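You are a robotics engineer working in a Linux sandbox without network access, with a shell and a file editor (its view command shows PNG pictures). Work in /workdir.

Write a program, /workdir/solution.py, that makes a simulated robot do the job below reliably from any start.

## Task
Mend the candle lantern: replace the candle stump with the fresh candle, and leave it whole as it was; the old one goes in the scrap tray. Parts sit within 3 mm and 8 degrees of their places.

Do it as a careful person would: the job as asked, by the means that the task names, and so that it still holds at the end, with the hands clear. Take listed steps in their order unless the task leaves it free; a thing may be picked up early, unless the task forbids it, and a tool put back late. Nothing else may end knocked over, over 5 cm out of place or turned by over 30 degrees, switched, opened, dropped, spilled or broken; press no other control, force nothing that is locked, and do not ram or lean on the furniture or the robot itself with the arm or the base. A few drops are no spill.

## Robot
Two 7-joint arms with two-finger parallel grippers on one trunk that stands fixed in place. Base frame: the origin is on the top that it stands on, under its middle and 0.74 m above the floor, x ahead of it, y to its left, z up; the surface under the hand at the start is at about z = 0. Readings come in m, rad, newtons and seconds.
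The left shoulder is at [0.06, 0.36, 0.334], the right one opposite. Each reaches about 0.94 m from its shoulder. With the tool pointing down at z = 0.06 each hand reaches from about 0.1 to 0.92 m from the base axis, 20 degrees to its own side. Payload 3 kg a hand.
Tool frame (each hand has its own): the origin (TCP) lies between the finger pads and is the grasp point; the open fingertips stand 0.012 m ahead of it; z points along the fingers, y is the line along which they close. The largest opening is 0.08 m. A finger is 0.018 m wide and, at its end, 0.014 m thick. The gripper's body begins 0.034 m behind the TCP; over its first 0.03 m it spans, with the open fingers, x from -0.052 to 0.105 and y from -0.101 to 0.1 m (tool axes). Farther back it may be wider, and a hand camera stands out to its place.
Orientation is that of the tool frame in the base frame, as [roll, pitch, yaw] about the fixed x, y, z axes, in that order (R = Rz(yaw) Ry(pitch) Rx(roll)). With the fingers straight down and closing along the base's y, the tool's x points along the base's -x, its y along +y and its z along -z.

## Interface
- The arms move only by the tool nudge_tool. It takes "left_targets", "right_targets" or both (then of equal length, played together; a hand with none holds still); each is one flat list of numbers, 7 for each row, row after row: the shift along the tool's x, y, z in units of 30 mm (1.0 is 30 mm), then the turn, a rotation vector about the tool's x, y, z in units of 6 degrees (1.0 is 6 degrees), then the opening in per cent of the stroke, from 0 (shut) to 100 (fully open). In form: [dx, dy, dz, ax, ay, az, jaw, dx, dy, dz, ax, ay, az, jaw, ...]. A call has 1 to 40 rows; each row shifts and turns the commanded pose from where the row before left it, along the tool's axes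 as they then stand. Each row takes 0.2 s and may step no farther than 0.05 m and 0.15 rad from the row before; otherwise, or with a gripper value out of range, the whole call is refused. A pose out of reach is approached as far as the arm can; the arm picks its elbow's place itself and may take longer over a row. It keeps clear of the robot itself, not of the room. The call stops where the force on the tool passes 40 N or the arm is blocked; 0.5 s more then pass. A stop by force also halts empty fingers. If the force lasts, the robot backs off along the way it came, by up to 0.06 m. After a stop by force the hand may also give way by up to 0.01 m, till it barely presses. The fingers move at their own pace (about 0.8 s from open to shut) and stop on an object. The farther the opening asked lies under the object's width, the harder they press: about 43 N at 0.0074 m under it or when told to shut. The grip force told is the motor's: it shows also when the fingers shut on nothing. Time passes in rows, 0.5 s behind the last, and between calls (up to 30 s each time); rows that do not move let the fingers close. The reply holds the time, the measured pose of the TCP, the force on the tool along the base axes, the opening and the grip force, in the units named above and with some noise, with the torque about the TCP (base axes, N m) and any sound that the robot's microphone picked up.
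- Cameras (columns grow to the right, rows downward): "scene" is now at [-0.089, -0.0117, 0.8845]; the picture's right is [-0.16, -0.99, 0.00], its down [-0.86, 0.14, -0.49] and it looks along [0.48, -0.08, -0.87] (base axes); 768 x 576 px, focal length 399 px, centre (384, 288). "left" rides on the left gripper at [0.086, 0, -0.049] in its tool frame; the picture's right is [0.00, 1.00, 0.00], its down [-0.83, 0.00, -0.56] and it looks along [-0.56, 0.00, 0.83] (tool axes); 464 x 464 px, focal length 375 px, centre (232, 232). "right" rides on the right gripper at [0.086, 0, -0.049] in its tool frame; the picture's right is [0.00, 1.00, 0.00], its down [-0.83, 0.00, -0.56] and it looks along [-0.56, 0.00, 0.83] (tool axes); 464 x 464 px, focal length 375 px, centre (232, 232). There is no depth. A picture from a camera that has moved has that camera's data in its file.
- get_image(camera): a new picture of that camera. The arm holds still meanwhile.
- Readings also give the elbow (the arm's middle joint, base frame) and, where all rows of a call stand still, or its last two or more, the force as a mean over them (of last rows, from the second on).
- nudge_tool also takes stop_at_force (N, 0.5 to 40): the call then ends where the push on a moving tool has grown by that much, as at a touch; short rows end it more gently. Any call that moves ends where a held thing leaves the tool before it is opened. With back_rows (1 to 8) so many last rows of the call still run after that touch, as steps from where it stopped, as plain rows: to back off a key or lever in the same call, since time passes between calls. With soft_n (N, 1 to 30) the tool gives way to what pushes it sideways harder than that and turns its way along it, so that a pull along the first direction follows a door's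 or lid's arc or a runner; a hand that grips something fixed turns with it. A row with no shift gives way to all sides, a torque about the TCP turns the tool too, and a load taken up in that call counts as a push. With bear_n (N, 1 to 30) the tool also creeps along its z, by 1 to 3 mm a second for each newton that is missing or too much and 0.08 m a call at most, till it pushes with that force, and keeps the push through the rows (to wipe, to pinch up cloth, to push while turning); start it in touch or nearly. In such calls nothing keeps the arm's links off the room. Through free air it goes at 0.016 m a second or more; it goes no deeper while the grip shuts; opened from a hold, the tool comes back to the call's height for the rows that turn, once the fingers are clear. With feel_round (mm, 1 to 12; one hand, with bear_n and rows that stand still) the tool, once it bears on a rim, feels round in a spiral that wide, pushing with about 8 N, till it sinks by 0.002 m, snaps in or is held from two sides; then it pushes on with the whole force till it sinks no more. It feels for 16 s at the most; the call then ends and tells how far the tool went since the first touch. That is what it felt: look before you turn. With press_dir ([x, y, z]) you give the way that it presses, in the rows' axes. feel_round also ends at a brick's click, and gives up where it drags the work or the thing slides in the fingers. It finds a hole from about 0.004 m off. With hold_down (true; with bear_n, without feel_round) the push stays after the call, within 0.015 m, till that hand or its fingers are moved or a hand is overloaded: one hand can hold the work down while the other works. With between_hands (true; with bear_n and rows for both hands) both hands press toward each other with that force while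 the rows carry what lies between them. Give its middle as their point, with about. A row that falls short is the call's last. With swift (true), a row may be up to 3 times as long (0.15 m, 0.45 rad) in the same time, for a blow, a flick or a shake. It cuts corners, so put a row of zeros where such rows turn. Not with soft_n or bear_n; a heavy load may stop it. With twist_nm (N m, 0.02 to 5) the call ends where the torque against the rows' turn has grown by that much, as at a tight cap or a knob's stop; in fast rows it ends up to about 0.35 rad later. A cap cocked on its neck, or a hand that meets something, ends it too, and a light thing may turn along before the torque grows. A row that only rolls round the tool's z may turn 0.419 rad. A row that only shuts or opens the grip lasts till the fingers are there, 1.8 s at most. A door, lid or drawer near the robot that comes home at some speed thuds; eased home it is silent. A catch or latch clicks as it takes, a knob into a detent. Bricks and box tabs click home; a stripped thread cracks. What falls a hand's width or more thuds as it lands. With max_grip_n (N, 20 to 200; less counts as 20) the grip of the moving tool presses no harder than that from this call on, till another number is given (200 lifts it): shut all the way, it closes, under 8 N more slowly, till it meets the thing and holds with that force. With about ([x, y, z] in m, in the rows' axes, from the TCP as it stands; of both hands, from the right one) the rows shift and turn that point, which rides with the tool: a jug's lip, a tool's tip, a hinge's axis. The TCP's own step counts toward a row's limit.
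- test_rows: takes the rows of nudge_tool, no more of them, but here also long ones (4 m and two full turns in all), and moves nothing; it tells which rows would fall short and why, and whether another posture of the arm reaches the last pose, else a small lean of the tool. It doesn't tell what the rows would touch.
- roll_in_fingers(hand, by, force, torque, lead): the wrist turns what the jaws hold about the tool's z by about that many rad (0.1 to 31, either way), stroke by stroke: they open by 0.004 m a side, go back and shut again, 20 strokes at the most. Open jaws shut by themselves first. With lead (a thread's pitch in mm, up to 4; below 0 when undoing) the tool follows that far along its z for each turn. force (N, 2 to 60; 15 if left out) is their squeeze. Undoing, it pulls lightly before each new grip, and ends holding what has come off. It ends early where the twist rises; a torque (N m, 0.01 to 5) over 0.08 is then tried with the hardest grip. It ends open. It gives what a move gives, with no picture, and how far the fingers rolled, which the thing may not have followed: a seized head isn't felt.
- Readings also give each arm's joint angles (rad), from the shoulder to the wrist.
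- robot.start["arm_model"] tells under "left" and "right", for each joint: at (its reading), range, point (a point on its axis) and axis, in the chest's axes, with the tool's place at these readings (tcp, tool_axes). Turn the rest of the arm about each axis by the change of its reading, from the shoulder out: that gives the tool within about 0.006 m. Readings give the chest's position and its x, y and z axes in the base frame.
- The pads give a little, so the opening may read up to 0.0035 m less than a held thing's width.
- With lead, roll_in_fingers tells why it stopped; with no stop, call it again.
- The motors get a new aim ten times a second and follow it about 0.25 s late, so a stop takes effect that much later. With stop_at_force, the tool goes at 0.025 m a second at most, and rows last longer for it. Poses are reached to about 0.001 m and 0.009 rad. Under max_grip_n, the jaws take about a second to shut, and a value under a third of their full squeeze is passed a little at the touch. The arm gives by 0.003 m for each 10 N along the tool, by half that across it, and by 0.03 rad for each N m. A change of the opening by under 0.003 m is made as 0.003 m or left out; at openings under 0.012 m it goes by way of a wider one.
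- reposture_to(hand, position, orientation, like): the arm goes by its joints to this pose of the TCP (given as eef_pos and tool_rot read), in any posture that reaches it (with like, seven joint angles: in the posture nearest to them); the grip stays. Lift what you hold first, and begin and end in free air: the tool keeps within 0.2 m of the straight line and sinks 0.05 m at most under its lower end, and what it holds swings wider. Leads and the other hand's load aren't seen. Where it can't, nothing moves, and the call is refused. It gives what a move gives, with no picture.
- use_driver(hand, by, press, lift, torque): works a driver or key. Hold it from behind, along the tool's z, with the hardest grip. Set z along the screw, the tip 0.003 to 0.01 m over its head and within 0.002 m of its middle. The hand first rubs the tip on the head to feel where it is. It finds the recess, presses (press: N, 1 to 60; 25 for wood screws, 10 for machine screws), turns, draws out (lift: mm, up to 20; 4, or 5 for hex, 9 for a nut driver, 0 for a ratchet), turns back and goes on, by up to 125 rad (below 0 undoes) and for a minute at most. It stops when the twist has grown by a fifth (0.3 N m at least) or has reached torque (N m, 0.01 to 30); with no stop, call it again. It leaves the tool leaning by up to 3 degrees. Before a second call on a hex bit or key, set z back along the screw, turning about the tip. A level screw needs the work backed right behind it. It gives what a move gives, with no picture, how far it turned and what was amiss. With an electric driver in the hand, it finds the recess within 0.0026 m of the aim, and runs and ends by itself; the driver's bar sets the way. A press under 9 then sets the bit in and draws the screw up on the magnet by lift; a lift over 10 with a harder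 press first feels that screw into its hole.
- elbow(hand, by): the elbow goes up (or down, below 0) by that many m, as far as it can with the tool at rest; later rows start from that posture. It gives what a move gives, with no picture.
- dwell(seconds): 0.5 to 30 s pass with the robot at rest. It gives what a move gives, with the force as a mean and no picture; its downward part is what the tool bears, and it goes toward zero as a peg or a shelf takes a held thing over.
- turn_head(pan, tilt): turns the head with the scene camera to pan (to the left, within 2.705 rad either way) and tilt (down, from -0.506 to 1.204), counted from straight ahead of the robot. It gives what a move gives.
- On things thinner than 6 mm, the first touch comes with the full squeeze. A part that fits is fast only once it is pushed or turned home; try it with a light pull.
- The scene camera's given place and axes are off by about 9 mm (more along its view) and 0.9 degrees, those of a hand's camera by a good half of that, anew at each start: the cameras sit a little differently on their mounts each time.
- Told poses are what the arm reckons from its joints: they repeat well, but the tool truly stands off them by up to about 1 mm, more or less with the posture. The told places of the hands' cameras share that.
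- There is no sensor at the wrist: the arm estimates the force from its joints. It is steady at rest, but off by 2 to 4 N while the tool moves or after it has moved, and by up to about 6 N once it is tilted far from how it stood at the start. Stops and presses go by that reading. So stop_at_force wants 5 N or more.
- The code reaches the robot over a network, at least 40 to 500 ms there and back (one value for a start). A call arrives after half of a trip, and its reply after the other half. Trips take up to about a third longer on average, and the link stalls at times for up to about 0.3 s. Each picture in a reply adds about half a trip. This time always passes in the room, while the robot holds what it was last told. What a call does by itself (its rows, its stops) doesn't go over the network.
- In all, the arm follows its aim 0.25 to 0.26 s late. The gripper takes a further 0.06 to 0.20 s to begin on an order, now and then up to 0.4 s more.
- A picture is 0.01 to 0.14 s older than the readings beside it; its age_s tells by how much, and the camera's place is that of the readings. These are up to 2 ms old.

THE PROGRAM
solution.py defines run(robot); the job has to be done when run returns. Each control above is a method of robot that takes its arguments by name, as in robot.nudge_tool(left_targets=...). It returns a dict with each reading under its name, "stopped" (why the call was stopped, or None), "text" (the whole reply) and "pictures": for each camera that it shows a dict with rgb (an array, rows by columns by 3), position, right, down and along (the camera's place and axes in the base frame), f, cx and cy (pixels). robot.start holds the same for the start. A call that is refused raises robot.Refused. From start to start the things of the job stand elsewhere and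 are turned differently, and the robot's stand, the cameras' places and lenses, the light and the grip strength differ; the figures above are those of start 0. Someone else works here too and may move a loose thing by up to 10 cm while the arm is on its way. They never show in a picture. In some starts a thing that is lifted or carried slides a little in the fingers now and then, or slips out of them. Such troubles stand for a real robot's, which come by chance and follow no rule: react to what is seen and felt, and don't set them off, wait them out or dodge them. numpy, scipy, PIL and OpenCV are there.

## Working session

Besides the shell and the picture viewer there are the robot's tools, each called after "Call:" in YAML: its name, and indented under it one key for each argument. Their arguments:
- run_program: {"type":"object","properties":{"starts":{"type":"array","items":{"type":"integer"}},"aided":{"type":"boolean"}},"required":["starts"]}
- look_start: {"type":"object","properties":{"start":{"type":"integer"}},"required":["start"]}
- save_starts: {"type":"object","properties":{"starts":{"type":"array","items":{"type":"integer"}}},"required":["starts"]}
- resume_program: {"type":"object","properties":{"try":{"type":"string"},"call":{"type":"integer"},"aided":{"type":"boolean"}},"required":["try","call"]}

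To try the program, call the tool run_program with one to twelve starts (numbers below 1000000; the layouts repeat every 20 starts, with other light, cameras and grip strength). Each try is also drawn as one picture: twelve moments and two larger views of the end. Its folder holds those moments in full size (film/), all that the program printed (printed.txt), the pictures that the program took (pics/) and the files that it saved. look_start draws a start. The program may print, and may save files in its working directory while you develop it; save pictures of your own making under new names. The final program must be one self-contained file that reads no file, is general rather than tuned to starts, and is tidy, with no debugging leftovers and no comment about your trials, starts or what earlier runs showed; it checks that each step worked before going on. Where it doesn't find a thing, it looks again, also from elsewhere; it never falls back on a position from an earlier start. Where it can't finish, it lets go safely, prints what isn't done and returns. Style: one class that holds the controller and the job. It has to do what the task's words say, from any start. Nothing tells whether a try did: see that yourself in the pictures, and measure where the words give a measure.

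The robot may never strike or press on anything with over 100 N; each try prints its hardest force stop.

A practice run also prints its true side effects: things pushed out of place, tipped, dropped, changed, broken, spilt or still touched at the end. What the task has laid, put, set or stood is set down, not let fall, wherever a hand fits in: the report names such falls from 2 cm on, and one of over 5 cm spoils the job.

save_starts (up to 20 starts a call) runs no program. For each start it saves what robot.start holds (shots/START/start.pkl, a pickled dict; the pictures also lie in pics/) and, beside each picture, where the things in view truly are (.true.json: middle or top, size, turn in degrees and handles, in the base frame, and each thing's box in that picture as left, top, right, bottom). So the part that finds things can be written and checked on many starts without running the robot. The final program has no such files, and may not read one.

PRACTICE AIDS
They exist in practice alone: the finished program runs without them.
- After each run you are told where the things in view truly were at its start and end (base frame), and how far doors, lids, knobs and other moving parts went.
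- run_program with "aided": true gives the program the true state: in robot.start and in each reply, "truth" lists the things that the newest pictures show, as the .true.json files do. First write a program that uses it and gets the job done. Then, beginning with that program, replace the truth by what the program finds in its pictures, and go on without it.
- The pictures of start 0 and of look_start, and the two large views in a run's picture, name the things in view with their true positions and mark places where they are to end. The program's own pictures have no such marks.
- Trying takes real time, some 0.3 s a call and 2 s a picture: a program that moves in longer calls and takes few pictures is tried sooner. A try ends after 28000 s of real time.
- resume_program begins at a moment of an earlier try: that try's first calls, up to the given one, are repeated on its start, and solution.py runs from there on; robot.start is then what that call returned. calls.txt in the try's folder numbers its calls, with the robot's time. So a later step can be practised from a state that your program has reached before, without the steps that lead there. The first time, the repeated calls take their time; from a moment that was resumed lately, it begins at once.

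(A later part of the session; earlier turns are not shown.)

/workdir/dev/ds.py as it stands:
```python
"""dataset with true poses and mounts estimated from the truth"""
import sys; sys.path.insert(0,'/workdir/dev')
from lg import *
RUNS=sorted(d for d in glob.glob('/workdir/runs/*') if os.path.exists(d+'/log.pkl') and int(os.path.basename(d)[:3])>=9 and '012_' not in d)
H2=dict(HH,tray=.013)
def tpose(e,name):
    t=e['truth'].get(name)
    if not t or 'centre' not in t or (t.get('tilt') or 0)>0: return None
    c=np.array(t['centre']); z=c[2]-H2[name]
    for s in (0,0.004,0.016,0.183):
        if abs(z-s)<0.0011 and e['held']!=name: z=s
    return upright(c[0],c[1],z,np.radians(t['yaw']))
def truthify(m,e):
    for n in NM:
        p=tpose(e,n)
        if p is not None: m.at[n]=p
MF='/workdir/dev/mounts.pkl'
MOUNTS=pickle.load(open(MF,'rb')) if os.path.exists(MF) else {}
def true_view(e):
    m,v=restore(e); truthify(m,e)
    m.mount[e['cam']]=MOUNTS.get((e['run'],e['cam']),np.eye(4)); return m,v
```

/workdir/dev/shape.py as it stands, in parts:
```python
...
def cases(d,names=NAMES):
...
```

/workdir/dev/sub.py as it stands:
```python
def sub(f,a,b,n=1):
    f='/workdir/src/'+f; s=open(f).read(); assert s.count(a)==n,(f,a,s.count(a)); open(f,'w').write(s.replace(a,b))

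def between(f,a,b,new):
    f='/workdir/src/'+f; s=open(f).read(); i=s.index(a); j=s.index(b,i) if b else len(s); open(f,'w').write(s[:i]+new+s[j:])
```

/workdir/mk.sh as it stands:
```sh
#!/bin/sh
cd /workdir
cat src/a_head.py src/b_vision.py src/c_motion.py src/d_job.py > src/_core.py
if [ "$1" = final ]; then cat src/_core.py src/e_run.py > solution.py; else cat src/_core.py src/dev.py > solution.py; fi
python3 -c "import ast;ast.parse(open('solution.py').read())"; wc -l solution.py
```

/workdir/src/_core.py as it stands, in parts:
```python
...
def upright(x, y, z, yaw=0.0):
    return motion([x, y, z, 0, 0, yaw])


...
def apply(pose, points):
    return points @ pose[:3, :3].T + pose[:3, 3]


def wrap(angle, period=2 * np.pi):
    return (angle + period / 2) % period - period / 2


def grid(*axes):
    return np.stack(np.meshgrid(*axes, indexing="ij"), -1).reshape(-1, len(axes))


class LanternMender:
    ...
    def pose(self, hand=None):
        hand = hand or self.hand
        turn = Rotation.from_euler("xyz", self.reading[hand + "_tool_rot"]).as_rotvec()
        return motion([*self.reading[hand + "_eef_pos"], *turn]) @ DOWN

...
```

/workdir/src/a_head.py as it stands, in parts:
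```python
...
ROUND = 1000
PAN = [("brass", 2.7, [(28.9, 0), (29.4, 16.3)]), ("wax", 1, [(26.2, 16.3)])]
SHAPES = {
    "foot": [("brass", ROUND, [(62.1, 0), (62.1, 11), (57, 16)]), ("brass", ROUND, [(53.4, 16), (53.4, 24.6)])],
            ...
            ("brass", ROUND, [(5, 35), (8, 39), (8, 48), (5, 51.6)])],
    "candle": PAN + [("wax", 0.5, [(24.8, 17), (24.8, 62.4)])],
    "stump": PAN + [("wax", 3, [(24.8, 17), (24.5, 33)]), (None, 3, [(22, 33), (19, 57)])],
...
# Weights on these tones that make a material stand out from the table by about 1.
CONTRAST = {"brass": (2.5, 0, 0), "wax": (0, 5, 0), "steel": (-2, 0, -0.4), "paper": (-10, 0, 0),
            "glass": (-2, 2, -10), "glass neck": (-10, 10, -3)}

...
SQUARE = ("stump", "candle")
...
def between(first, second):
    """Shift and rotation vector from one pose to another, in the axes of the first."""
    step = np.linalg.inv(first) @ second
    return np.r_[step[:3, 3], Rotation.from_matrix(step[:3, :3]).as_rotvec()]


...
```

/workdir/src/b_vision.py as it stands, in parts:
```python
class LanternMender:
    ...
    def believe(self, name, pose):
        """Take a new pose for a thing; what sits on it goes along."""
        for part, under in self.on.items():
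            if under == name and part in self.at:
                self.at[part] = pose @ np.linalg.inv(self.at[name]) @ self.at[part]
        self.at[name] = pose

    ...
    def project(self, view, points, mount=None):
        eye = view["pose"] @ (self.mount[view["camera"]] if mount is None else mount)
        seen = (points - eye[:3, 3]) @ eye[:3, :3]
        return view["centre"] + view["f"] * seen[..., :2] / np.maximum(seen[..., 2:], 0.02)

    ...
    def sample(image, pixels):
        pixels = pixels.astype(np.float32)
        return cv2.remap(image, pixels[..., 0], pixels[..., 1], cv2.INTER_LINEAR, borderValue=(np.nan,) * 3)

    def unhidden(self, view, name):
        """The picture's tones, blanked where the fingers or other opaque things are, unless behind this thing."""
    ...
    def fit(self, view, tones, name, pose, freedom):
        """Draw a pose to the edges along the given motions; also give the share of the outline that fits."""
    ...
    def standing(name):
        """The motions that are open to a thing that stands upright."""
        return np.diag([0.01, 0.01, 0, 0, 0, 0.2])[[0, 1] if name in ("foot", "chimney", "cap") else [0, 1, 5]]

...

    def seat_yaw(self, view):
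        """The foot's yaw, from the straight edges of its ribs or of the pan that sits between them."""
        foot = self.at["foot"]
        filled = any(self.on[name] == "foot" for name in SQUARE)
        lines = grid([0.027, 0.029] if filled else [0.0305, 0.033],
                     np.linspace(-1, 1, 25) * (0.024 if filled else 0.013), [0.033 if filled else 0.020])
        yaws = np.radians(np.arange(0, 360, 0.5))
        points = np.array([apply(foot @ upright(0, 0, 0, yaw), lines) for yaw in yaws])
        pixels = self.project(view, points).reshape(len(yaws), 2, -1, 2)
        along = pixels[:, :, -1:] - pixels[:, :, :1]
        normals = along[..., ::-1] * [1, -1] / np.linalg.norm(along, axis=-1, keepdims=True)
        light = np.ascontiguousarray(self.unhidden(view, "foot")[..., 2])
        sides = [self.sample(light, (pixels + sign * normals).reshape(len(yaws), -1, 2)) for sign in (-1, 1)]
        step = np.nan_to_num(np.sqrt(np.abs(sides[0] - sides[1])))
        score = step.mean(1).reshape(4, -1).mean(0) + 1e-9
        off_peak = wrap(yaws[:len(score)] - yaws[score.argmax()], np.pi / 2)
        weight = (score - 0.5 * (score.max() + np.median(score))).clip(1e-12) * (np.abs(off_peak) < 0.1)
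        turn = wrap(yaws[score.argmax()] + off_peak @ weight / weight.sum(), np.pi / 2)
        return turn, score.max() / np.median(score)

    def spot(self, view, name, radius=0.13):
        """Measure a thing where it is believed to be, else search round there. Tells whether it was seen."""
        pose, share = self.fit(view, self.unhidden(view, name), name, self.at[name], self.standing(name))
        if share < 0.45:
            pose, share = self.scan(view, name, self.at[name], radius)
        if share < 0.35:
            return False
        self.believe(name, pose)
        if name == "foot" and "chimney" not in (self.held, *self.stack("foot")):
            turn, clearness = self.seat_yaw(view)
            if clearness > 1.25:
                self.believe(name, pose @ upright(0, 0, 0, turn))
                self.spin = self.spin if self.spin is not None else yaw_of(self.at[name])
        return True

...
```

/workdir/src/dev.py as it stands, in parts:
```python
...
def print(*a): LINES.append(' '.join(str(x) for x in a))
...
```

View /tmp/m.png

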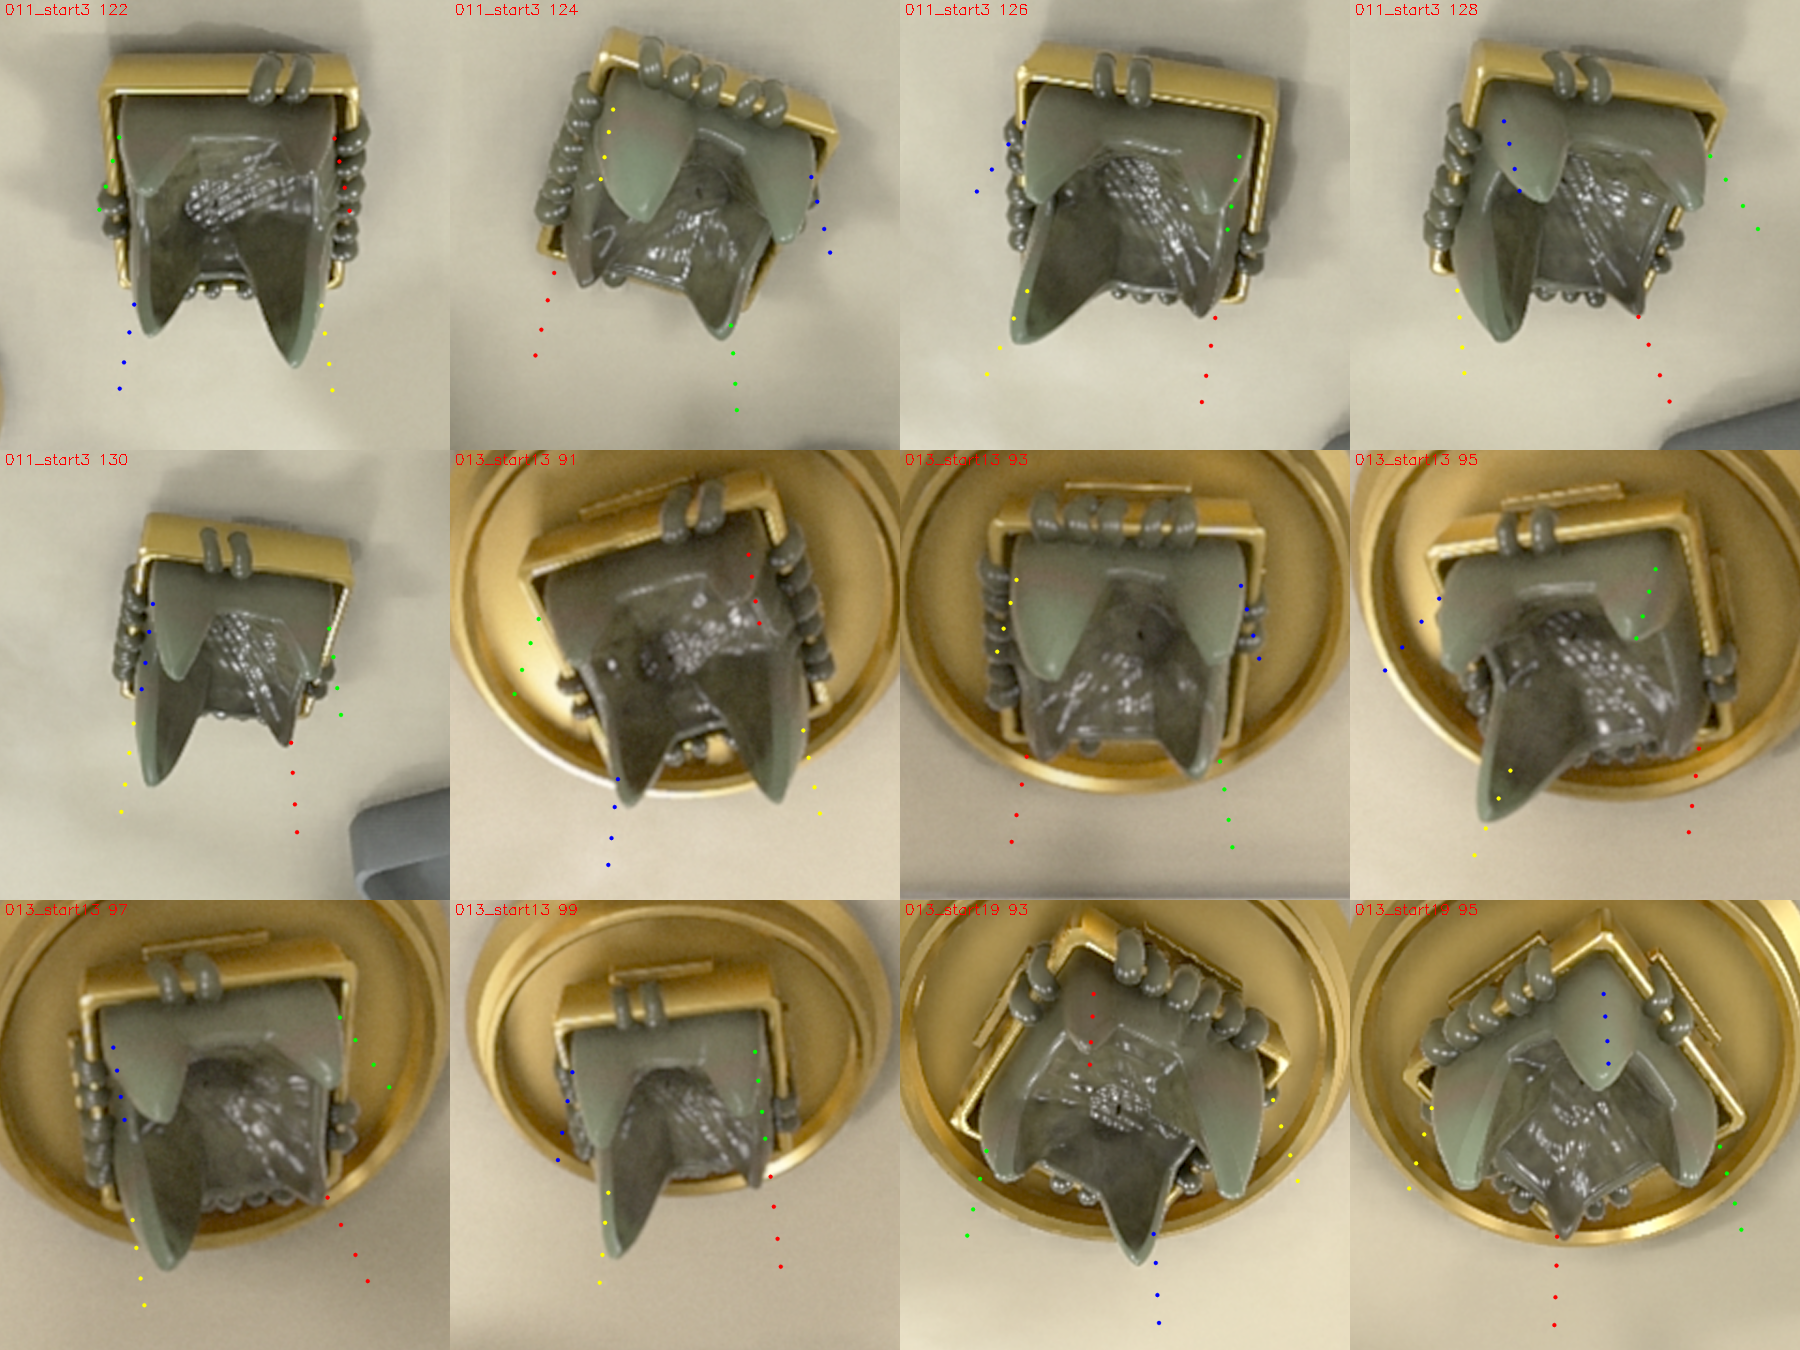

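```bash
cd /workdir; python3 - <<'E'
s=open('dev/stump.py').read()
s=s.replace("}\nlg","""  'h':[("brass",2.7,[(28.9,0),(29.4,16.3)]),("soot",1,[(26.2,16.3)]),("soot",3,[(24.8,17),(23,28),(17,42)])],
  'i':[("brass",2.7,[(28.9,0),(29.4,16.3)]),("soot",1,[(26.2,16.3),(22,28)])],
  'j':[("brass",2.7,[(28.9,0),(29.4,16.3)]),("soot",1,[(26.2,16.3),(23,28),(17,46)])],
  'k':[("brass",2.7,[(28.9,0),(29.4,16.3)]),("soot",1,[(26.2,16.3),(23,28),(17,38)])],
}
lg""")
open('dev/stump.py','w').write(s)
E
export OMP_NUM_THREADS=1 OPENBLAS_NUM_THREADS=1; for c in "(-1,1.5,-0.8)" "(-1.5,1.5,-0.8)"; do echo $c; timeout 250 python3 -W ignore dev/stump.py $c hijk | grep -E "'foot'|'tray', 'mid|'table', 'mid"; done
```

```text
(-1,1.5,-0.8)
('h', 'foot', 'far') 31 err [ 1.9 25.5 32.4] yaw [ 1.  20.6 40.6] share [0.21 0.26 0.36]
('h', 'foot', 'mid') 27 err [0.6 2.9 4.8] yaw [0.4 1.  9.2] share [0.28 0.34 0.39]
('h', 'foot', 'near') 10 err [ 2.1  8.6 11.6] yaw [ 3.9 21.1 29.1] share [0.29 0.34 0.47]
('h', 'table', 'mid') 2 err [1.4 2.1 2.3] yaw [0.2 0.4 0.4] share [0.62 0.63 0.63]
('h', 'tray', 'mid') 21 err [1.2 1.8 2.2] yaw [0.3 0.6 1.2] share [0.48 0.54 0.6 ]
('i', 'foot', 'far') 31 err [15.6 27.  32.2] yaw [ 4.4 34.1 42.9] share [0.21 0.24 0.3 ]
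('i', 'foot', 'mid') 27 err [ 0.5  1.4 13.9] yaw [ 0.3  1.4 12.9] share [0.25 0.31 0.38]
('i', 'foot', 'near') 10 err [3.4 6.3 6.6] yaw [ 1.  14.6 19.7] share [0.29 0.32 0.38]
('i', 'table', 'mid') 2 err [1.4 2.2 2.3] yaw [0.1 0.2 0.2] share [0.66 0.66 0.67]
('i', 'tray', 'mid') 21 err [1.2 1.8 2.1] yaw [0.3 0.7 0.9] share [0.5  0.56 0.62]
('j', 'foot', 'far') 31 err [ 1.6 21.4 27.4] yaw [ 0.7 10.  40.5] share [0.23 0.34 0.43]
('j', 'foot', 'mid') 27 err [ 0.6  6.7 15.9] yaw [ 0.4  7.6 29.3] share [0.2  0.26 0.37]
('j', 'foot', 'near') 10 err [ 0.9  7.1 10.5] yaw [ 0.5 13.5 16.1] share [0.36 0.36 0.6 ]
('j', 'table', 'mid') 2 err [1.4 2.1 2.3] yaw [0. 0. 0.] share [0.64 0.64 0.64]
('j', 'tray', 'mid') 21 err [1.2 1.8 2.2] yaw [0.3 0.7 1.1] share [0.46 0.54 0.6 ]
('k', 'foot', 'far') 31 err [ 2.8 28.3 72.6] yaw [ 1.6 20.4 43.7] share [0.19 0.23 0.34]
('k', 'foot', 'mid') 27 err [0.7 1.3 2.3] yaw [0.3 1.1 3.3] share [0.34 0.37 0.42]
('k', 'foot', 'near') 10 err [ 0.7 10.5 16. ] yaw [ 0.4 14.4 15.2] share [0.23 0.31 0.57]
('k', 'table', 'mid') 2 err [1.4 2.2 2.4] yaw [0.1 0.2 0.2] share [0.63 0.63 0.63]
('k', 'tray', 'mid') 21 err [1.2 1.8 2.2] yaw [0.3 0.6 1. ] share [0.46 0.54 0.61]
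(-1.5,1.5,-0.8)
('h', 'foot', 'far') 31 err [ 3.7 27.  28.9] yaw [ 1.8 13.7 39.7] share [0.24 0.3  0.36]
('h', 'foot', 'mid') 27 err [ 0.9  4.4 11.4] yaw [ 1.   8.2 31.1] share [0.26 0.3  0.38]
('h', 'foot', 'near') 10 err [4.8 7.  8.4] yaw [ 8.2 21.  29.1] share [0.28 0.33 0.38]
('h', 'table', 'mid') 2 err [1.3 1.9 2. ] yaw [0.3 0.4 0.4] share [0.59 0.59 0.61]
('h', 'tray', 'mid') 21 err [1.2 1.7 2.5] yaw [0.3 0.6 0.9] share [0.48 0.57 0.61]
('i', 'foot', 'far') 31 err [ 6.8 28.1 29.8] yaw [ 7.9 29.1 33.4] share [0.24 0.27 0.34]
('i', 'foot', 'mid') 27 err [ 0.6  6.5 15.7] yaw [ 0.4  6.5 15.4] share [0.27 0.3  0.39]
('i', 'foot', 'near') 10 err [2.6 6.3 6.5] yaw [ 7.7 13.9 19.8] share [0.29 0.3  0.35]
('i', 'table', 'mid') 2 err [1.3 1.9 2. ] yaw [0.1 0.2 0.2] share [0.63 0.64 0.65]
('i', 'tray', 'mid') 21 err [1.2 1.7 2.4] yaw [0.3 0.6 0.9] share [0.49 0.57 0.62]
('j', 'foot', 'far') 31 err [ 2.5 20.2 22.4] yaw [ 1.5 11.4 38.8] share [0.31 0.34 0.41]
('j', 'foot', 'mid') 27 err [ 0.8  8.4 12.2] yaw [ 0.9 17.4 44. ] share [0.21 0.24 0.36]
('j', 'foot', 'near') 10 err [ 5.2  9.5 10.4] yaw [ 6.1 14.  14.2] share [0.35 0.37 0.41]
('j', 'table', 'mid') 2 err [1.4 1.9 2. ] yaw [0.1 0.1 0.1] share [0.61 0.61 0.61]
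('j', 'tray', 'mid') 21 err [1.2 1.7 2.4] yaw [0.3 0.7 0.9] share [0.48 0.55 0.6 ]
('k', 'foot', 'far') 31 err [ 5.9 27.9 70.6] yaw [ 2.4 24.6 43.8] share [0.24 0.27 0.35]
('k', 'foot', 'mid') 27 err [0.9 1.4 2.5] yaw [0.4 2.4 4.7] share [0.34 0.35 0.41]
('k', 'foot', 'near') 10 err [ 2.7  9.8 11.4] yaw [ 0.5 16.3 17.3] share [0.28 0.28 0.43]
('k', 'table', 'mid') 2 err [1.4 1.9 2.1] yaw [0.1 0.1 0.1] share [0.59 0.59 0.6 ]
('k', 'tray', 'mid') 21 err [1.1 1.7 2.4] yaw [0.3 0.6 0.9] share [0.46 0.57 0.61]
```

```bash
cd /workdir; python3 - <<'E'
import sys; sys.path.insert(0,'dev')
from sub import *
sub('a_head.py','''PAN = [("brass", 2.7, [(28.9, 0), (29.4, 16.3)]), ("wax", 1, [(26.2, 16.3)])]\n''','''PAN = ("brass", 2.7, [(28.9, 0), (29.4, 16.3)])\n''')
between('a_head.py','    "candle": PAN','    "tray"','''    "candle": [PAN, ("wax", 1, [(26.2, 16.3)]), ("wax", 0.5, [(24.8, 17), (24.8, 62.4)])],
    "stump": [PAN, ("soot", 1, [(26.2, 16.3)]), ("soot", 3, [(24.8, 17), (24, 33), (21, 48)]),
              (None, 1, [(10, 48), (10, 58)])],
''')
sub('a_head.py','"wax": (0, 5, 0), "steel": (-2, 0, -0.4), "paper": (-10, 0, 0),\n            ','"wax": (0, 5, 0), "soot": (-1, 1.5, -0.8), "steel": (-2, 0, -0.4),\n            "paper": (-10, 0, 0), ')
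sub('a_head.py','''(21, 48)]),
              (None, 1, [(10, 48), (10, 58)])],''','''(21, 48)])],''')
E
./mk.sh; cat > dev/yaw.py <<'E'
import sys; sys.path.insert(0,'/workdir/dev')
from shape import *
import collections
def one(d):
    out=[]
    for e,m,v,n,p in cases(d,['foot']):
        if e['on']['chimney']!='table' or np.linalg.norm((m.pose()-p)[:2,3])>0.1: continue
        q,sh=m.fit(v,m.unhidden(v,n),n,p,m.standing(n)); m.believe(n,q)
        t,c=m.seat_yaw(v); z=m.pose()[2,3]
        out.append((any(e['on'][k]=='foot' for k in SQUARE),str(e['held']),'far' if z>0.25 else 'mid' if z>0.095 else 'near',abs(np.degrees(t)),c,e['run'],e['n']))
    return out
with Pool(2) as P: O=sum(P.map(one,RUNS,1),[])
G=collections.defaultdict(list)
for x in O: G[x[:3]].append(x[3:5])
for k,v in sorted(G.items()):
    v=np.array(v); print(k,len(v),'err',np.percentile(v[:,0],[50,90,100]).round(1),'clear',np.percentile(v[:,1],[0,10,50]),'bad',v[v[:,0]>2.5][:6].round(2).tolist())
E
export OMP_NUM_THREADS=1 OPENBLAS_NUM_THREADS=1; timeout 250 python3 -W ignore dev/yaw.py
```

```text
1029 solution.py
(False, 'candle', 'far') 1 err [0.1 0.1 0.1] clear [1.74 1.74 1.74] bad []
(False, 'candle', 'mid') 26 err [0.3 1.7 3.3] clear [1.56 1.66 2.04] bad [[2.96, 1.76], [3.3, 1.56]]
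(False, 'candle', 'near') 39 err [ 0.4  1.5 29. ] clear [1.22 1.46 1.87] bad [[3.38, 1.22], [4.3, 1.25], [29.02, 1.48]]
(False, 'stump', 'near') 22 err [0.9 3.7 3.9] clear [1.4  1.5  1.71] bad [[3.2, 1.4], [3.78, 1.56], [3.93, 1.42], [3.89, 1.71]]
(True, 'None', 'far') 34 err [0.7 2.4 3.4] clear [1.33 1.37 1.45] bad [[3.4, 1.39], [3.09, 1.33], [2.67, 1.36]]
(True, 'None', 'mid') 47 err [0.8 1.8 5.3] clear [1.32 1.38 1.47] bad [[5.31, 1.39], [4.47, 1.39], [4.27, 1.32]]
(True, 'None', 'near') 28 err [1.  2.4 5.4] clear [1.22 1.24 1.43] bad [[2.54, 1.46], [2.92, 1.24], [5.43, 1.32]]
```

```bash
cd /workdir; python3 - <<'E'
import sys; sys.path.insert(0,'dev')
from sub import *
between('b_vision.py','    def seat_yaw(','    def spot(','''    def seat_yaw(self, view):
        """The turn that squares the foot with its ribs, or with the pan between them, and how clear that is."""
        filled = any(self.on[name] == "foot" for name in SQUARE)
        axis = np.arange(-110, 111) * 0.0004
        points = grid(axis, axis, [0.03 if filled else 0.02]).reshape(len(axis), len(axis), 3)
        patch = self.sample(self.unhidden(view, "foot"), self.project(view, apply(self.at["foot"], points)))
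        patch = np.where(np.hypot(points[..., 0], points[..., 1]) < 0.042, patch[..., 2], np.nan)
        score = np.full(90, 1e-9)
        for degrees in range(180):
            turned = cv2.warpAffine(patch, cv2.getRotationMatrix2D((110, 110), -degrees, 1), patch.shape,
                                    borderValue=np.nan)
            score[degrees % 90] += np.sum(np.nansum((turned[2:] - turned[:-2]).clip(-0.3, 0.3), 1) ** 2)
        off_peak = wrap(np.arange(90) - score.argmax(), 90)
        weight = (score - 0.5 * (score.max() + np.median(score))).clip(1e-12) * (np.abs(off_peak) < 6)
        turn = np.radians(wrap(score.argmax() + off_peak @ weight / weight.sum(), 90))
        return turn, score.max() / np.median(score)

''')
s=open('dev/yaw.py').read()
s=s.replace("m.believe(n,q)\n","m.believe(n,q@upright(0,0,0,0.3))\n").replace("abs(np.degrees(t))","abs(np.degrees(t+0.3))")
open('dev/yaw.py','w').write(s)
E
./mk.sh; export OMP_NUM_THREADS=1 OPENBLAS_NUM_THREADS=1; time timeout 250 python3 -W ignore dev/yaw.py
```

```text
1026 solution.py
(False, 'candle', 'far') 1 err [0.3 0.3 0.3] clear [13.72 13.72 13.72] bad []
(False, 'candle', 'mid') 26 err [0.4 1.5 2.5] clear [3.11 4.86 8.96] bad [[2.53, 10.28]]
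(False, 'candle', 'near') 39 err [0.3 1.5 4.6] clear [2.9  3.62 4.87] bad [[3.6, 5.71], [4.56, 6.03]]
(False, 'stump', 'near') 22 err [0.2 0.4 0.9] clear [2.6  2.7  4.59] bad []
(True, 'None', 'far') 34 err [0.3 0.7 1. ] clear [3.75 4.16 5.24] bad []
(True, 'None', 'mid') 47 err [0.3 0.7 0.8] clear [2.99 3.54 4.82] bad []
(True, 'None', 'near') 28 err [0.5 1.6 3.4] clear [2.42 3.   3.53] bad [[3.4, 3.17]]
real	0m11.961s
user	0m22.152s
sys	0m0.881s
```

```bash
cd /workdir; grep -H -B3 -A2 "TRUE MOVE" runs/01[13]_*/dev.txt | grep -v "touch\|picked" | awk '/TRUE MOVE/{print}' | cut -c1-220 | head -40; grep -h -i -E "someone|moved by|slid|slip" runs/01[013]_*/printed.txt | cut -c1-200 | sort | uniq -c | head -20
```

```text
runs/011_start3/dev.txt:   [200] !!! TRUE MOVE chimney [ 481. -231.   88.] -> [ 420. -236.   88.] yaw 0 tilt 0 0 hand [ 482.  -230.9  225.1] gap 0.0798
runs/011_start9/dev.txt:   [133] !!! TRUE MOVE cap [ 218. -103.   26.] -> [144.  18.  26.] yaw 55 tilt 0 0 hand [178.   35.9  58.8] gap 0.0571
runs/013_start15/dev.txt:   [116] !!! TRUE MOVE stump [ 268. -363.   33.] -> [ 264. -359.   33.] yaw 30 tilt 0 0 hand [ 267.4 -363.2   27.5] gap 0.0574
      1    [113] !!! TRUE SLIDE chimney [  2.2   0.4 -69.3] -> [  2.6  -0.2 -70.1] yaw 0 tilt 0 7 hand [579.  279.9 247. ] gap 0.0528
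      1    [135] !!! TRUE SLIDE candle [-0.2 -0.1 -6.2] -> [-1.2 -0.5 -6.2] yaw -1 tilt 0 21 hand [392.3  93.1 114.2] gap 0.05
      1    [138] !!! TRUE SLIDE candle [-0.5  0.3 -5.8] -> [-0.8 -0.4 -5.9] yaw 0 tilt 21 18 hand [392.4  96.1  62.9] gap 0.05
      1    [151] !!! TRUE SLIDE candle [-0.5 -0.  -6. ] -> [-0.9  0.  -5.9] yaw -1 tilt 19 10 hand [394.  102.9  59. ] gap 0.0498
      1    [155] !!! TRUE SLIDE chimney [ -2.4   0.3 -69.2] -> [ -2.3   0.6 -69.7] yaw 0 tilt 0 4 hand [578.5 280.3 187.4] gap 0.0531
      1    [171] !!! TRUE SLIDE candle [-0.6 -0.6 -5.6] -> [-1.1  0.2 -5.8] yaw 1 tilt 9 17 hand [392.1 103.1  63.8] gap 0.0498
      1    [172] !!! TRUE SLIDE candle [-1.1  0.2 -5.8] -> [-1.3 -0.4 -5.2] yaw 0 tilt 17 14 hand [391.5 105.5  63.3] gap 0.0498
      1    [175] !!! TRUE SLIDE candle [-1.8  0.2 -5.3] -> [-1.5 -0.3 -5.4] yaw 0 tilt 13 10 hand [391.7 107.6  61.6] gap 0.0498
      1    [178] !!! TRUE SLIDE stump [ 2.3 -0.   1.5] -> [2.5 0.2 0. ] yaw 2 tilt 0 3 hand [ 251.3 -248.1  231. ] gap 0.0571
      1    [184] !!! TRUE SLIDE candle [-1.6 -0.2 -5.5] -> [-0.7  0.  -5.3] yaw 0 tilt 10 18 hand [391.7  95.1 106. ] gap 0.0498
      1    [186] !!! TRUE SLIDE candle [-2.2  0.8 -5.6] -> [-1.2 -0.4 -5. ] yaw 0 tilt 18 5 hand [391.6 102.  106.2] gap 0.0498
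      1    [189] !!! TRUE SLIDE candle [-1.2  0.  -5.1] -> [-1.7 -0.4 -5.1] yaw 0 tilt 5 1 hand [392.7  98.8  58.3] gap 0.0498
      1    [193] !!! TRUE SLIDE candle [-1.2 -0.1 -5. ] -> [-0.7 -0.2 -3.2] yaw 0 tilt 0 4 hand [393.8  97.2  55.3] gap 0.0498
      1    [200] !!! TRUE SLIDE candle [-0.1  0.1 -2.8] -> [-0.9 -0.5 -2.6] yaw 0 tilt 4 14 hand [398.5  89.9 319.6] gap 0.0498
      1    [202] !!! TRUE SLIDE candle [-0.9 -0.5 -2.6] -> [ 0.1 -0.2 -3.1] yaw 0 tilt 14 4 hand [390.7  97.4 101. ] gap 0.0498
      1    [204] !!! TRUE SLIDE candle [ 0.1 -0.2 -3.1] -> [-0.7  0.5 -2.9] yaw 1 tilt 4 0 hand [391.5 108.  101. ] gap 0.0498
      1    [208] !!! TRUE SLIDE candle [-0.2  0.2 -2.6] -> [-0.9  0.4 -2.5] yaw 0 tilt 0 13 hand [390.4  64.9 319.5] gap 0.0498
      1    [210] !!! TRUE SLIDE candle [ 0.1  0.4 -2.5] -> [-0.6  0.3 -3. ] yaw 0 tilt 13 1 hand [394.3 106.8 109.1] gap 0.0498
      1    [216] !!! TRUE SLIDE candle [ 0.   0.6 -2.6] -> [-0.4  0.1 -2.8] yaw 0 tilt 1 14 hand [393.1  63.4 319.8] gap 0.0498
      1    [218] !!! TRUE SLIDE candle [-0.4  0.1 -2.8] -> [-0.8  0.5 -2.9] yaw 0 tilt 14 0 hand [393.5 106.  108. ] gap 0.0498
```

```bash
cd /workdir; cut -c1-200 runs/011_start9/dev.txt | head -40; grep -H "TRUE MOVE" runs/0*/printed.txt | cut -c1-200; tail -12 runs/011_start9/printed.txt | cut -c1-400
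```

```text
   survey {'foot': (array([376.6,  20.2]), 'err [21.6  3.2 -0.5] yaw 13.0 tilt 0.0/0'), 'candle': (array([390.6, 192.2]), 'err [23.6  7.2  0. ] yaw -1.7 tilt 0.0/0'), 'tray': (array([ 328., -315.]), '
== cap -> table call 10 t=28.4 real 29
   [40] picked  cap left gap 0.0151 [ -0.2   0.  -48.7] q [ 0.8 -0.2  0.   2.5  0.   0.9 -0.7]
   [48] touch -0.5 at [ 218.4 -103.1   49.4] xy off [ 0.1 -0. ]
== chimney -> table call 52 t=110.7 real 83
   [66] picked  chimney left gap 0.0535 [   0.2    0.  -157.6] q [ 0.8 -0.2  0.   2.5  0.   0.8 -0.7]
   [73] touch 0.6 at [578.4 276.1 156.8] xy off [-0.4  0.2]
== stump -> tray call 77 t=145.7 real 116
   [91] picked  stump left gap 0.0571 [ -0.2   0.  -26.7] q [ 0.8  0.3  0.   2.5 -0.   0.3 -0.9]
   [96] NOTE left hand out of reach, approached as far as the arm can row 23 (row 23: joint 7 at its end (1 is at the shoulder); short by 0.0 m and 0.122 rad)
   [97] NOTE left hand out of reach, approached as far as the arm can row 1 (row 1: joint 7 at its end (1 is at the shoulder); short by 0.0 m and 0.105 rad)
   [98] NOTE left hand out of reach, approached as far as the arm can row 1 (row 1: joint 7 at its end (1 is at the shoulder); short by 0.0 m and 0.105 rad)
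   [99] NOTE left hand out of reach, approached as far as the arm can row 1 (row 1: joint 7 at its end (1 is at the shoulder); short by 0.0 m and 0.105 rad)
stump to tray: the left hand fell 0.062 m short
   [100] NOTE left hand out of reach, approached as far as the arm can row 7 (row 7: joint 7 at its end (1 is at the shoulder); short by 0.001 m and 0.105 rad)
   [101] NOTE left hand out of reach, approached as far as the arm can row 1 (row 1: joint 7 at its end (1 is at the shoulder); short by 0.011 m and 0.122 rad)
   [102] NOTE left hand out of reach, approached as far as the arm can row 1 (row 1: joint 7 at its end (1 is at the shoulder); short by 0.011 m and 0.122 rad)
   [103] NOTE left hand out of reach, approached as far as the arm can row 1 (row 1: joint 7 at its end (1 is at the shoulder); short by 0.011 m and 0.122 rad)
stump to tray: the left hand fell 0.399 m short
   [105] NOTE left hand out of reach, approached as far as the arm can row 2 (row 2: joint 7 at its end (1 is at the shoulder); short by 0.001 m and 0.105 rad)
   [106] NOTE left hand out of reach, approached as far as the arm can row 1 (row 1: joint 7 at its end (1 is at the shoulder); short by 0.01 m and 0.122 rad)
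   [107] NOTE left hand out of reach, approached as far as the arm can row 1 (row 1: joint 7 at its end (1 is at the shoulder); short by 0.01 m and 0.122 rad)
   [108] NOTE left hand out of reach, approached as far as the arm can row 1 (row 1: joint 7 at its end (1 is at the shoulder); short by 0.01 m and 0.122 rad)
stump to tray: the left hand fell 0.391 m short
   [110] NOTE left hand out of reach, approached as far as the arm can row 2 (row 2: joint 7 at its end (1 is at the shoulder); short by 0.001 m and 0.105 rad)
   [111] NOTE left hand out of reach, approached as far as the arm can row 1 (row 1: joint 7 at its end (1 is at the shoulder); short by 0.01 m and 0.122 rad)
   [112] NOTE left hand out of reach, approached as far as the arm can row 1 (row 1: joint 7 at its end (1 is at the shoulder); short by 0.01 m and 0.122 rad)
   [113] NOTE left hand out of reach, approached as far as the arm can row 1 (row 1: joint 7 at its end (1 is at the shoulder); short by 0.01 m and 0.122 rad)
stump to tray: the left hand fell 0.391 m short
   [114] NOTE left hand out of reach, approached as far as the arm can row 2 (row 2: joint 7 at its end (1 is at the shoulder); short by 0.002 m and 0.105 rad)
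   [115] NOTE left hand out of reach, approached as far as the arm can row 1 (row 1: joint 7 at its end (1 is at the shoulder); short by 0.01 m and 0.122 rad)
   [116] NOTE left hand out of reach, approached as far as the arm can row 1 (row 1: joint 7 at its end (1 is at the shoulder); short by 0.01 m and 0.122 rad)
   [117] NOTE left hand out of reach, approached as far as the arm can row 1 (row 1: joint 7 at its end (1 is at the shoulder); short by 0.01 m and 0.122 rad)
stump to tray: the left hand fell 0.390 m short
   [118] NOTE left hand out of reach, approached as far as the arm can row 2 (row 2: joint 7 at its end (1 is at the shoulder); short by 0.001 m and 0.105 rad)
   [119] NOTE left hand out of reach, approached as far as the arm can row 1 (row 1: joint 7 at its end (1 is at the shoulder); short by 0.01 m and 0.122 rad)
   [120] NOTE left hand out of reach, approached as far as the arm can row 1 (row 1: joint 7 at its end (1 is at the shoulder); short by 0.01 m and 0.122 rad)
   [121] NOTE left hand out of reach, approached as far as the arm can row 1 (row 1: joint 7 at its end (1 is at the shoulder); short by 0.01 m and 0.122 rad)
stump to tray: the left hand fell 0.391 m short
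   [123] NOTE left hand out of reach, approached as far as the arm can row 2 (row 2: joint 7 at its end (1 is at the shoulder); short by 0.001 m and 0.105 rad)
runs/010_start0/printed.txt:   [98] !!! TRUE MOVE candle [362. 239.  32.] -> [438. 248.  32.] yaw -4 tilt 0 0 hand [363.5 239.5 113.6] gap 0.08
runs/010_start0/printed.txt:   [99] !!! TRUE MOVE candle [438. 248.  32.] -> [453. 249.  32.] yaw 0 tilt 0 0 hand [362.6 239.2 114. ] gap 0.08
runs/010_start2/printed.txt:   [85] !!! TRUE MOVE stump [394. 107.  45.] -> [394. 107.  45.] yaw 3 tilt 0 0 hand [394.8 108.3  43.2] gap 0.0572
runs/010_start5/printed.txt:   [176] !!! TRUE MOVE stump [288.  37.  45.] -> [288.  37.  45.] yaw 3 tilt 0 0 hand [288.   38.8  43.3] gap 0.0577
runs/010_start5/printed.txt:   [232] !!! TRUE MOVE candle [262. 246.  32.] -> [264. 247.  32.] yaw -1 tilt 0 0 hand [263.7 247.1  37.8] gap 0.0502
```

```bash
cd /workdir; grep -n -E "TRUE SLIDE|STOP|picked|slipped|^== " runs/010_start5/printed.txt | cut -c1-190 | tail -22; grep -H -E "TRUE SLIDE|left the tool|SLID" runs/01[13]_*/dev.txt | sed 's/runs.//; s/dev.txt://' | cut -c1-170
```

```text
78:   [220] picked candle right gap 0.0502 [ -0.   0. -38.] q [ 1.2  0.7  0.   1.8 -0.   0.7 -1. ]
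79:   [221] t=382.0 STOP stopped in row 5 (right hand): the held thing left the tool; the commanded pose is now the z 0.1141 gap 0.0403
80:   [221] !!! TRUE SLIDE candle [-1.5 -0.7 -6.3] -> [ 39.9  -2.4 -82.4] yaw -12 tilt 0 0 hand [280.2 209.8 114.1] gap 0.0403
81:candle to foot: the candle slipped out of the fingers
86:   [233] picked candle right gap 0.0499 [  0.6   0.  -37.8] q [ 1.3  0.7 -0.   1.8  0.   0.6 -0.6]
87:   [234] !!! TRUE SLIDE candle [ -0.3   0.7 -26.6] -> [ -0.8   0.4 -31.7] yaw 0 tilt 0 0 hand [288.5  37.8 113.7] gap 0.0499
90:   [237] !!! TRUE SLIDE candle [ -0.   -0.4 -31.8] -> [ -2.7   0.2 -30.2] yaw 0 tilt 0 5 hand [288.5  38.4  80.2] gap 0.0499
91:   [238] t=404.2 STOP stopped in row 1 (right hand): the force on the tool passed its limit at 44 N (the reading z 0.0769 gap 0.0496
92:   [238] !!! TRUE SLIDE candle [ -2.7   0.2 -30.2] -> [ -3.   -0.1 -25.9] yaw 0 tilt 5 5 hand [288.3  38.8  76.9] gap 0.0496
97:   [245] t=412.5 STOP stopped in row 4 (right hand): the force on the tool passed its limit at 40 N (the reading z 0.0811 gap 0.0499
104:   [257] !!! TRUE SLIDE candle [ -2.5   0.1 -26.3] -> [ -8.1   0.6 -19.2] yaw 1 tilt 5 4 hand [288.   39.9  72.6] gap 0.0505
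105:   [258] t=425.7 STOP stopped in row 1 (right hand): the force on the tool passed its limit at 40 N (the reading z 0.0681 gap 0.0508
106:   [258] !!! TRUE SLIDE candle [ -8.1   0.6 -19.2] -> [ -7.    0.7 -14.8] yaw 1 tilt 4 4 hand [288.1  40.8  68.1] gap 0.0508
108:   [260] !!! TRUE SLIDE candle [ -7.1   1.1 -14.8] -> [ -7.    0.6 -14.7] yaw -1 tilt 4 19 hand [285.6  -4.  319.7] gap 0.0508
110:   [262] !!! TRUE SLIDE candle [ -7.    0.6 -13.7] -> [ -7.6   0.9 -14.2] yaw 1 tilt 19 5 hand [289.4  38.5 108.7] gap 0.0505
114:   [264] !!! TRUE SLIDE candle [ -7.6   0.9 -14.2] -> [ -6.9   1.2 -14.5] yaw -1 tilt 5 18 hand [288.2  14.8 319.5] gap 0.0505
118:   [268] !!! TRUE SLIDE candle [ -6.9   0.8 -14.1] -> [ -6.9   1.4 -14.4] yaw -1 tilt 16 21 hand [285.5  34.2  99.1] gap 0.0505
119:   [270] !!! TRUE SLIDE candle [ -7.4   1.4 -13.2] -> [-10.   -0.3  -1.2] yaw 0 tilt 22 14 hand [287.2  35.   56.9] gap 0.0513
123:   [274] !!! TRUE SLIDE candle [-10.6   0.1  -0.5] -> [-10.7  -0.   -1.6] yaw 1 tilt 14 9 hand [282.6  32.6  73. ] gap 0.0505
124:   [275] !!! TRUE SLIDE candle [-10.7  -0.   -1.6] -> [-10.6   0.3  -2.1] yaw 0 tilt 9 6 hand [290.4  14.6 320.1] gap 0.0505
134:   [284] !!! TRUE SLIDE candle [-10.9   0.2  -1.5] -> [-11.2   0.2  -1.5] yaw 0 tilt 6 10 hand [137.5 128.8  88.5] gap 0.0502
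136:   [286] !!! TRUE SLIDE candle [-10.3  -0.2  -1.7] -> [-10.8   0.2  -1.9] yaw 0 tilt 10 3 hand [134.5 140.1  88.4] gap 0.0502
011_start0/   [129] !!! TRUE SLIDE stump [-0.6  0.2  1.5] -> [ 1.9 -0.5  1.8] yaw 0 tilt 0 0 hand [ 309.5 -335.2  230.2] gap 0.0569
011_start0/   [135] !!! TRUE SLIDE stump [ 2.1 -0.9  1.5] -> [-0.4  0.4  1.3] yaw 0 tilt 0 0 hand [ 337.4 -331.   320.7] gap 0.0569
011_start5/   [97] t=151.2 STOP stopped in row 12 (left hand): the held thing left the tool; the commanded pose is now the z 0.231 gap 0.0
011_start5/   [97] !!! TRUE SLIDE stump [ 0.1 -0.1  1.5] -> [  -4.6    3.6 -198. ] yaw -5 tilt 0 0 hand [ 254.7 -254.3  231. ] gap 0.0
011_start5/   [115] picked SLID stump left gap 0.0574 [  0.4   0.  -23. ] q [ 0.8  0.7  0.4  1.8 -0.5  0.7 -1.7]
011_start5/   [251] t=371.0 STOP stopped in row 1 (left hand): the held thing left the tool; the commanded pose is now the  z 0.1875 gap 0.0003
011_start5/   [251] !!! TRUE SLIDE chimney [ -0.5  -0.  -69.7] -> [ -0.1  -1.6 -99.5] yaw 0 tilt 0 0 hand [580.5 284.9 187.5] gap 0.0003
011_start9/   [136] !!! TRUE SLIDE stump [ 0.1 -0.1  2.2] -> [-1.4 -0.1  3.2] yaw 0 tilt 3 9 hand [178.7  37.4  54.8] gap 0.0571
013_start15/   [101] t=161.7 STOP stopped in row 15 (left hand): the held thing left the tool; the commanded pose is now the z 0.1319 gap 0.0
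013_start15/   [101] !!! TRUE SLIDE stump [ 1.2 -0.7  1.7] -> [ -0.6   5.2 -98.9] yaw -19 tilt 0 0 hand [ 264.9 -358.6  131.9] gap 0.0
013_start15/   [119] picked SLID stump left gap 0.0574 [ -6.1   0.  -22.9] q [ 1.1  1.   0.3  1.2 -0.3  1.   0.6]
013_start16/   [101] t=180.5 STOP stopped in row 8 (right hand): the held thing left the tool; the commanded pose is now the z 0.0825 gap 0.016
013_start16/   [101] !!! TRUE SLIDE stump [-0.3 -0.6  1.7] -> [ -8.1   4.2 -41.5] yaw -19 tilt 0 44 hand [242.6  63.6  82.5] gap 0.016
013_start17/   [227] !!! TRUE SLIDE chimney [ -0.5  -0.  -69.6] -> [  1.6   0.2 -69.1] yaw 0 tilt 0 0 hand [325.   63.1 267.1] gap 0.0534
013_start19/   [117] t=233.4 STOP stopped in row 15 (left hand): the held thing left the tool; the commanded pose is now the z 0.0817 gap 0.0
013_start19/   [117] !!! TRUE SLIDE stump [-1.  -0.5  2.2] -> [-12.6   1.9 -52.7] yaw 3 tilt 0 0 hand [314.8 -43.7  81.7] gap 0.0
013_start19/   [135] t=263.2 STOP stopped in row 19 (left hand): the held thing left the tool; the commanded pose is now the z 0.1459 gap 0.0472
013_start19/   [135] !!! TRUE SLIDE stump [-0.1  0.4  1.9] -> [   6.6   -0.4 -112.9] yaw 8 tilt 0 0 hand [ 255.2 -227.7  145.9] gap 0.0472
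013_start19/   [151] picked SLID stump left gap 0.0573 [ -0.6   0.  -22.9] q [ 1.3  0.6 -0.   1.9  0.   0.6 -1.3]
013_start25/   [96] t=151.4 STOP stopped in row 3 (left hand): the held thing left the tool; the commanded pose is now the  z 0.0812 gap 0.0315
013_start25/   [96] !!! TRUE SLIDE stump [0.5 0.4 2.6] -> [  0.6  -0.8 -34.2] yaw 0 tilt 0 5 hand [287.8  37.4  81.2] gap 0.0315
013_start5/   [65] picked SLID chimney left gap 0.0536 [  -0.3    0.  -177.9] q [ 0.9 -0.4  0.   2.7  0.   0.9 -0.8]
013_start5/   [67] !!! TRUE SLIDE chimney [ -0.5   0.3 -90. ] -> [ -1.1   0.2 -94.2] yaw -4 tilt 0 1 hand [579.6 284.8 206.2] gap 0.0534
```

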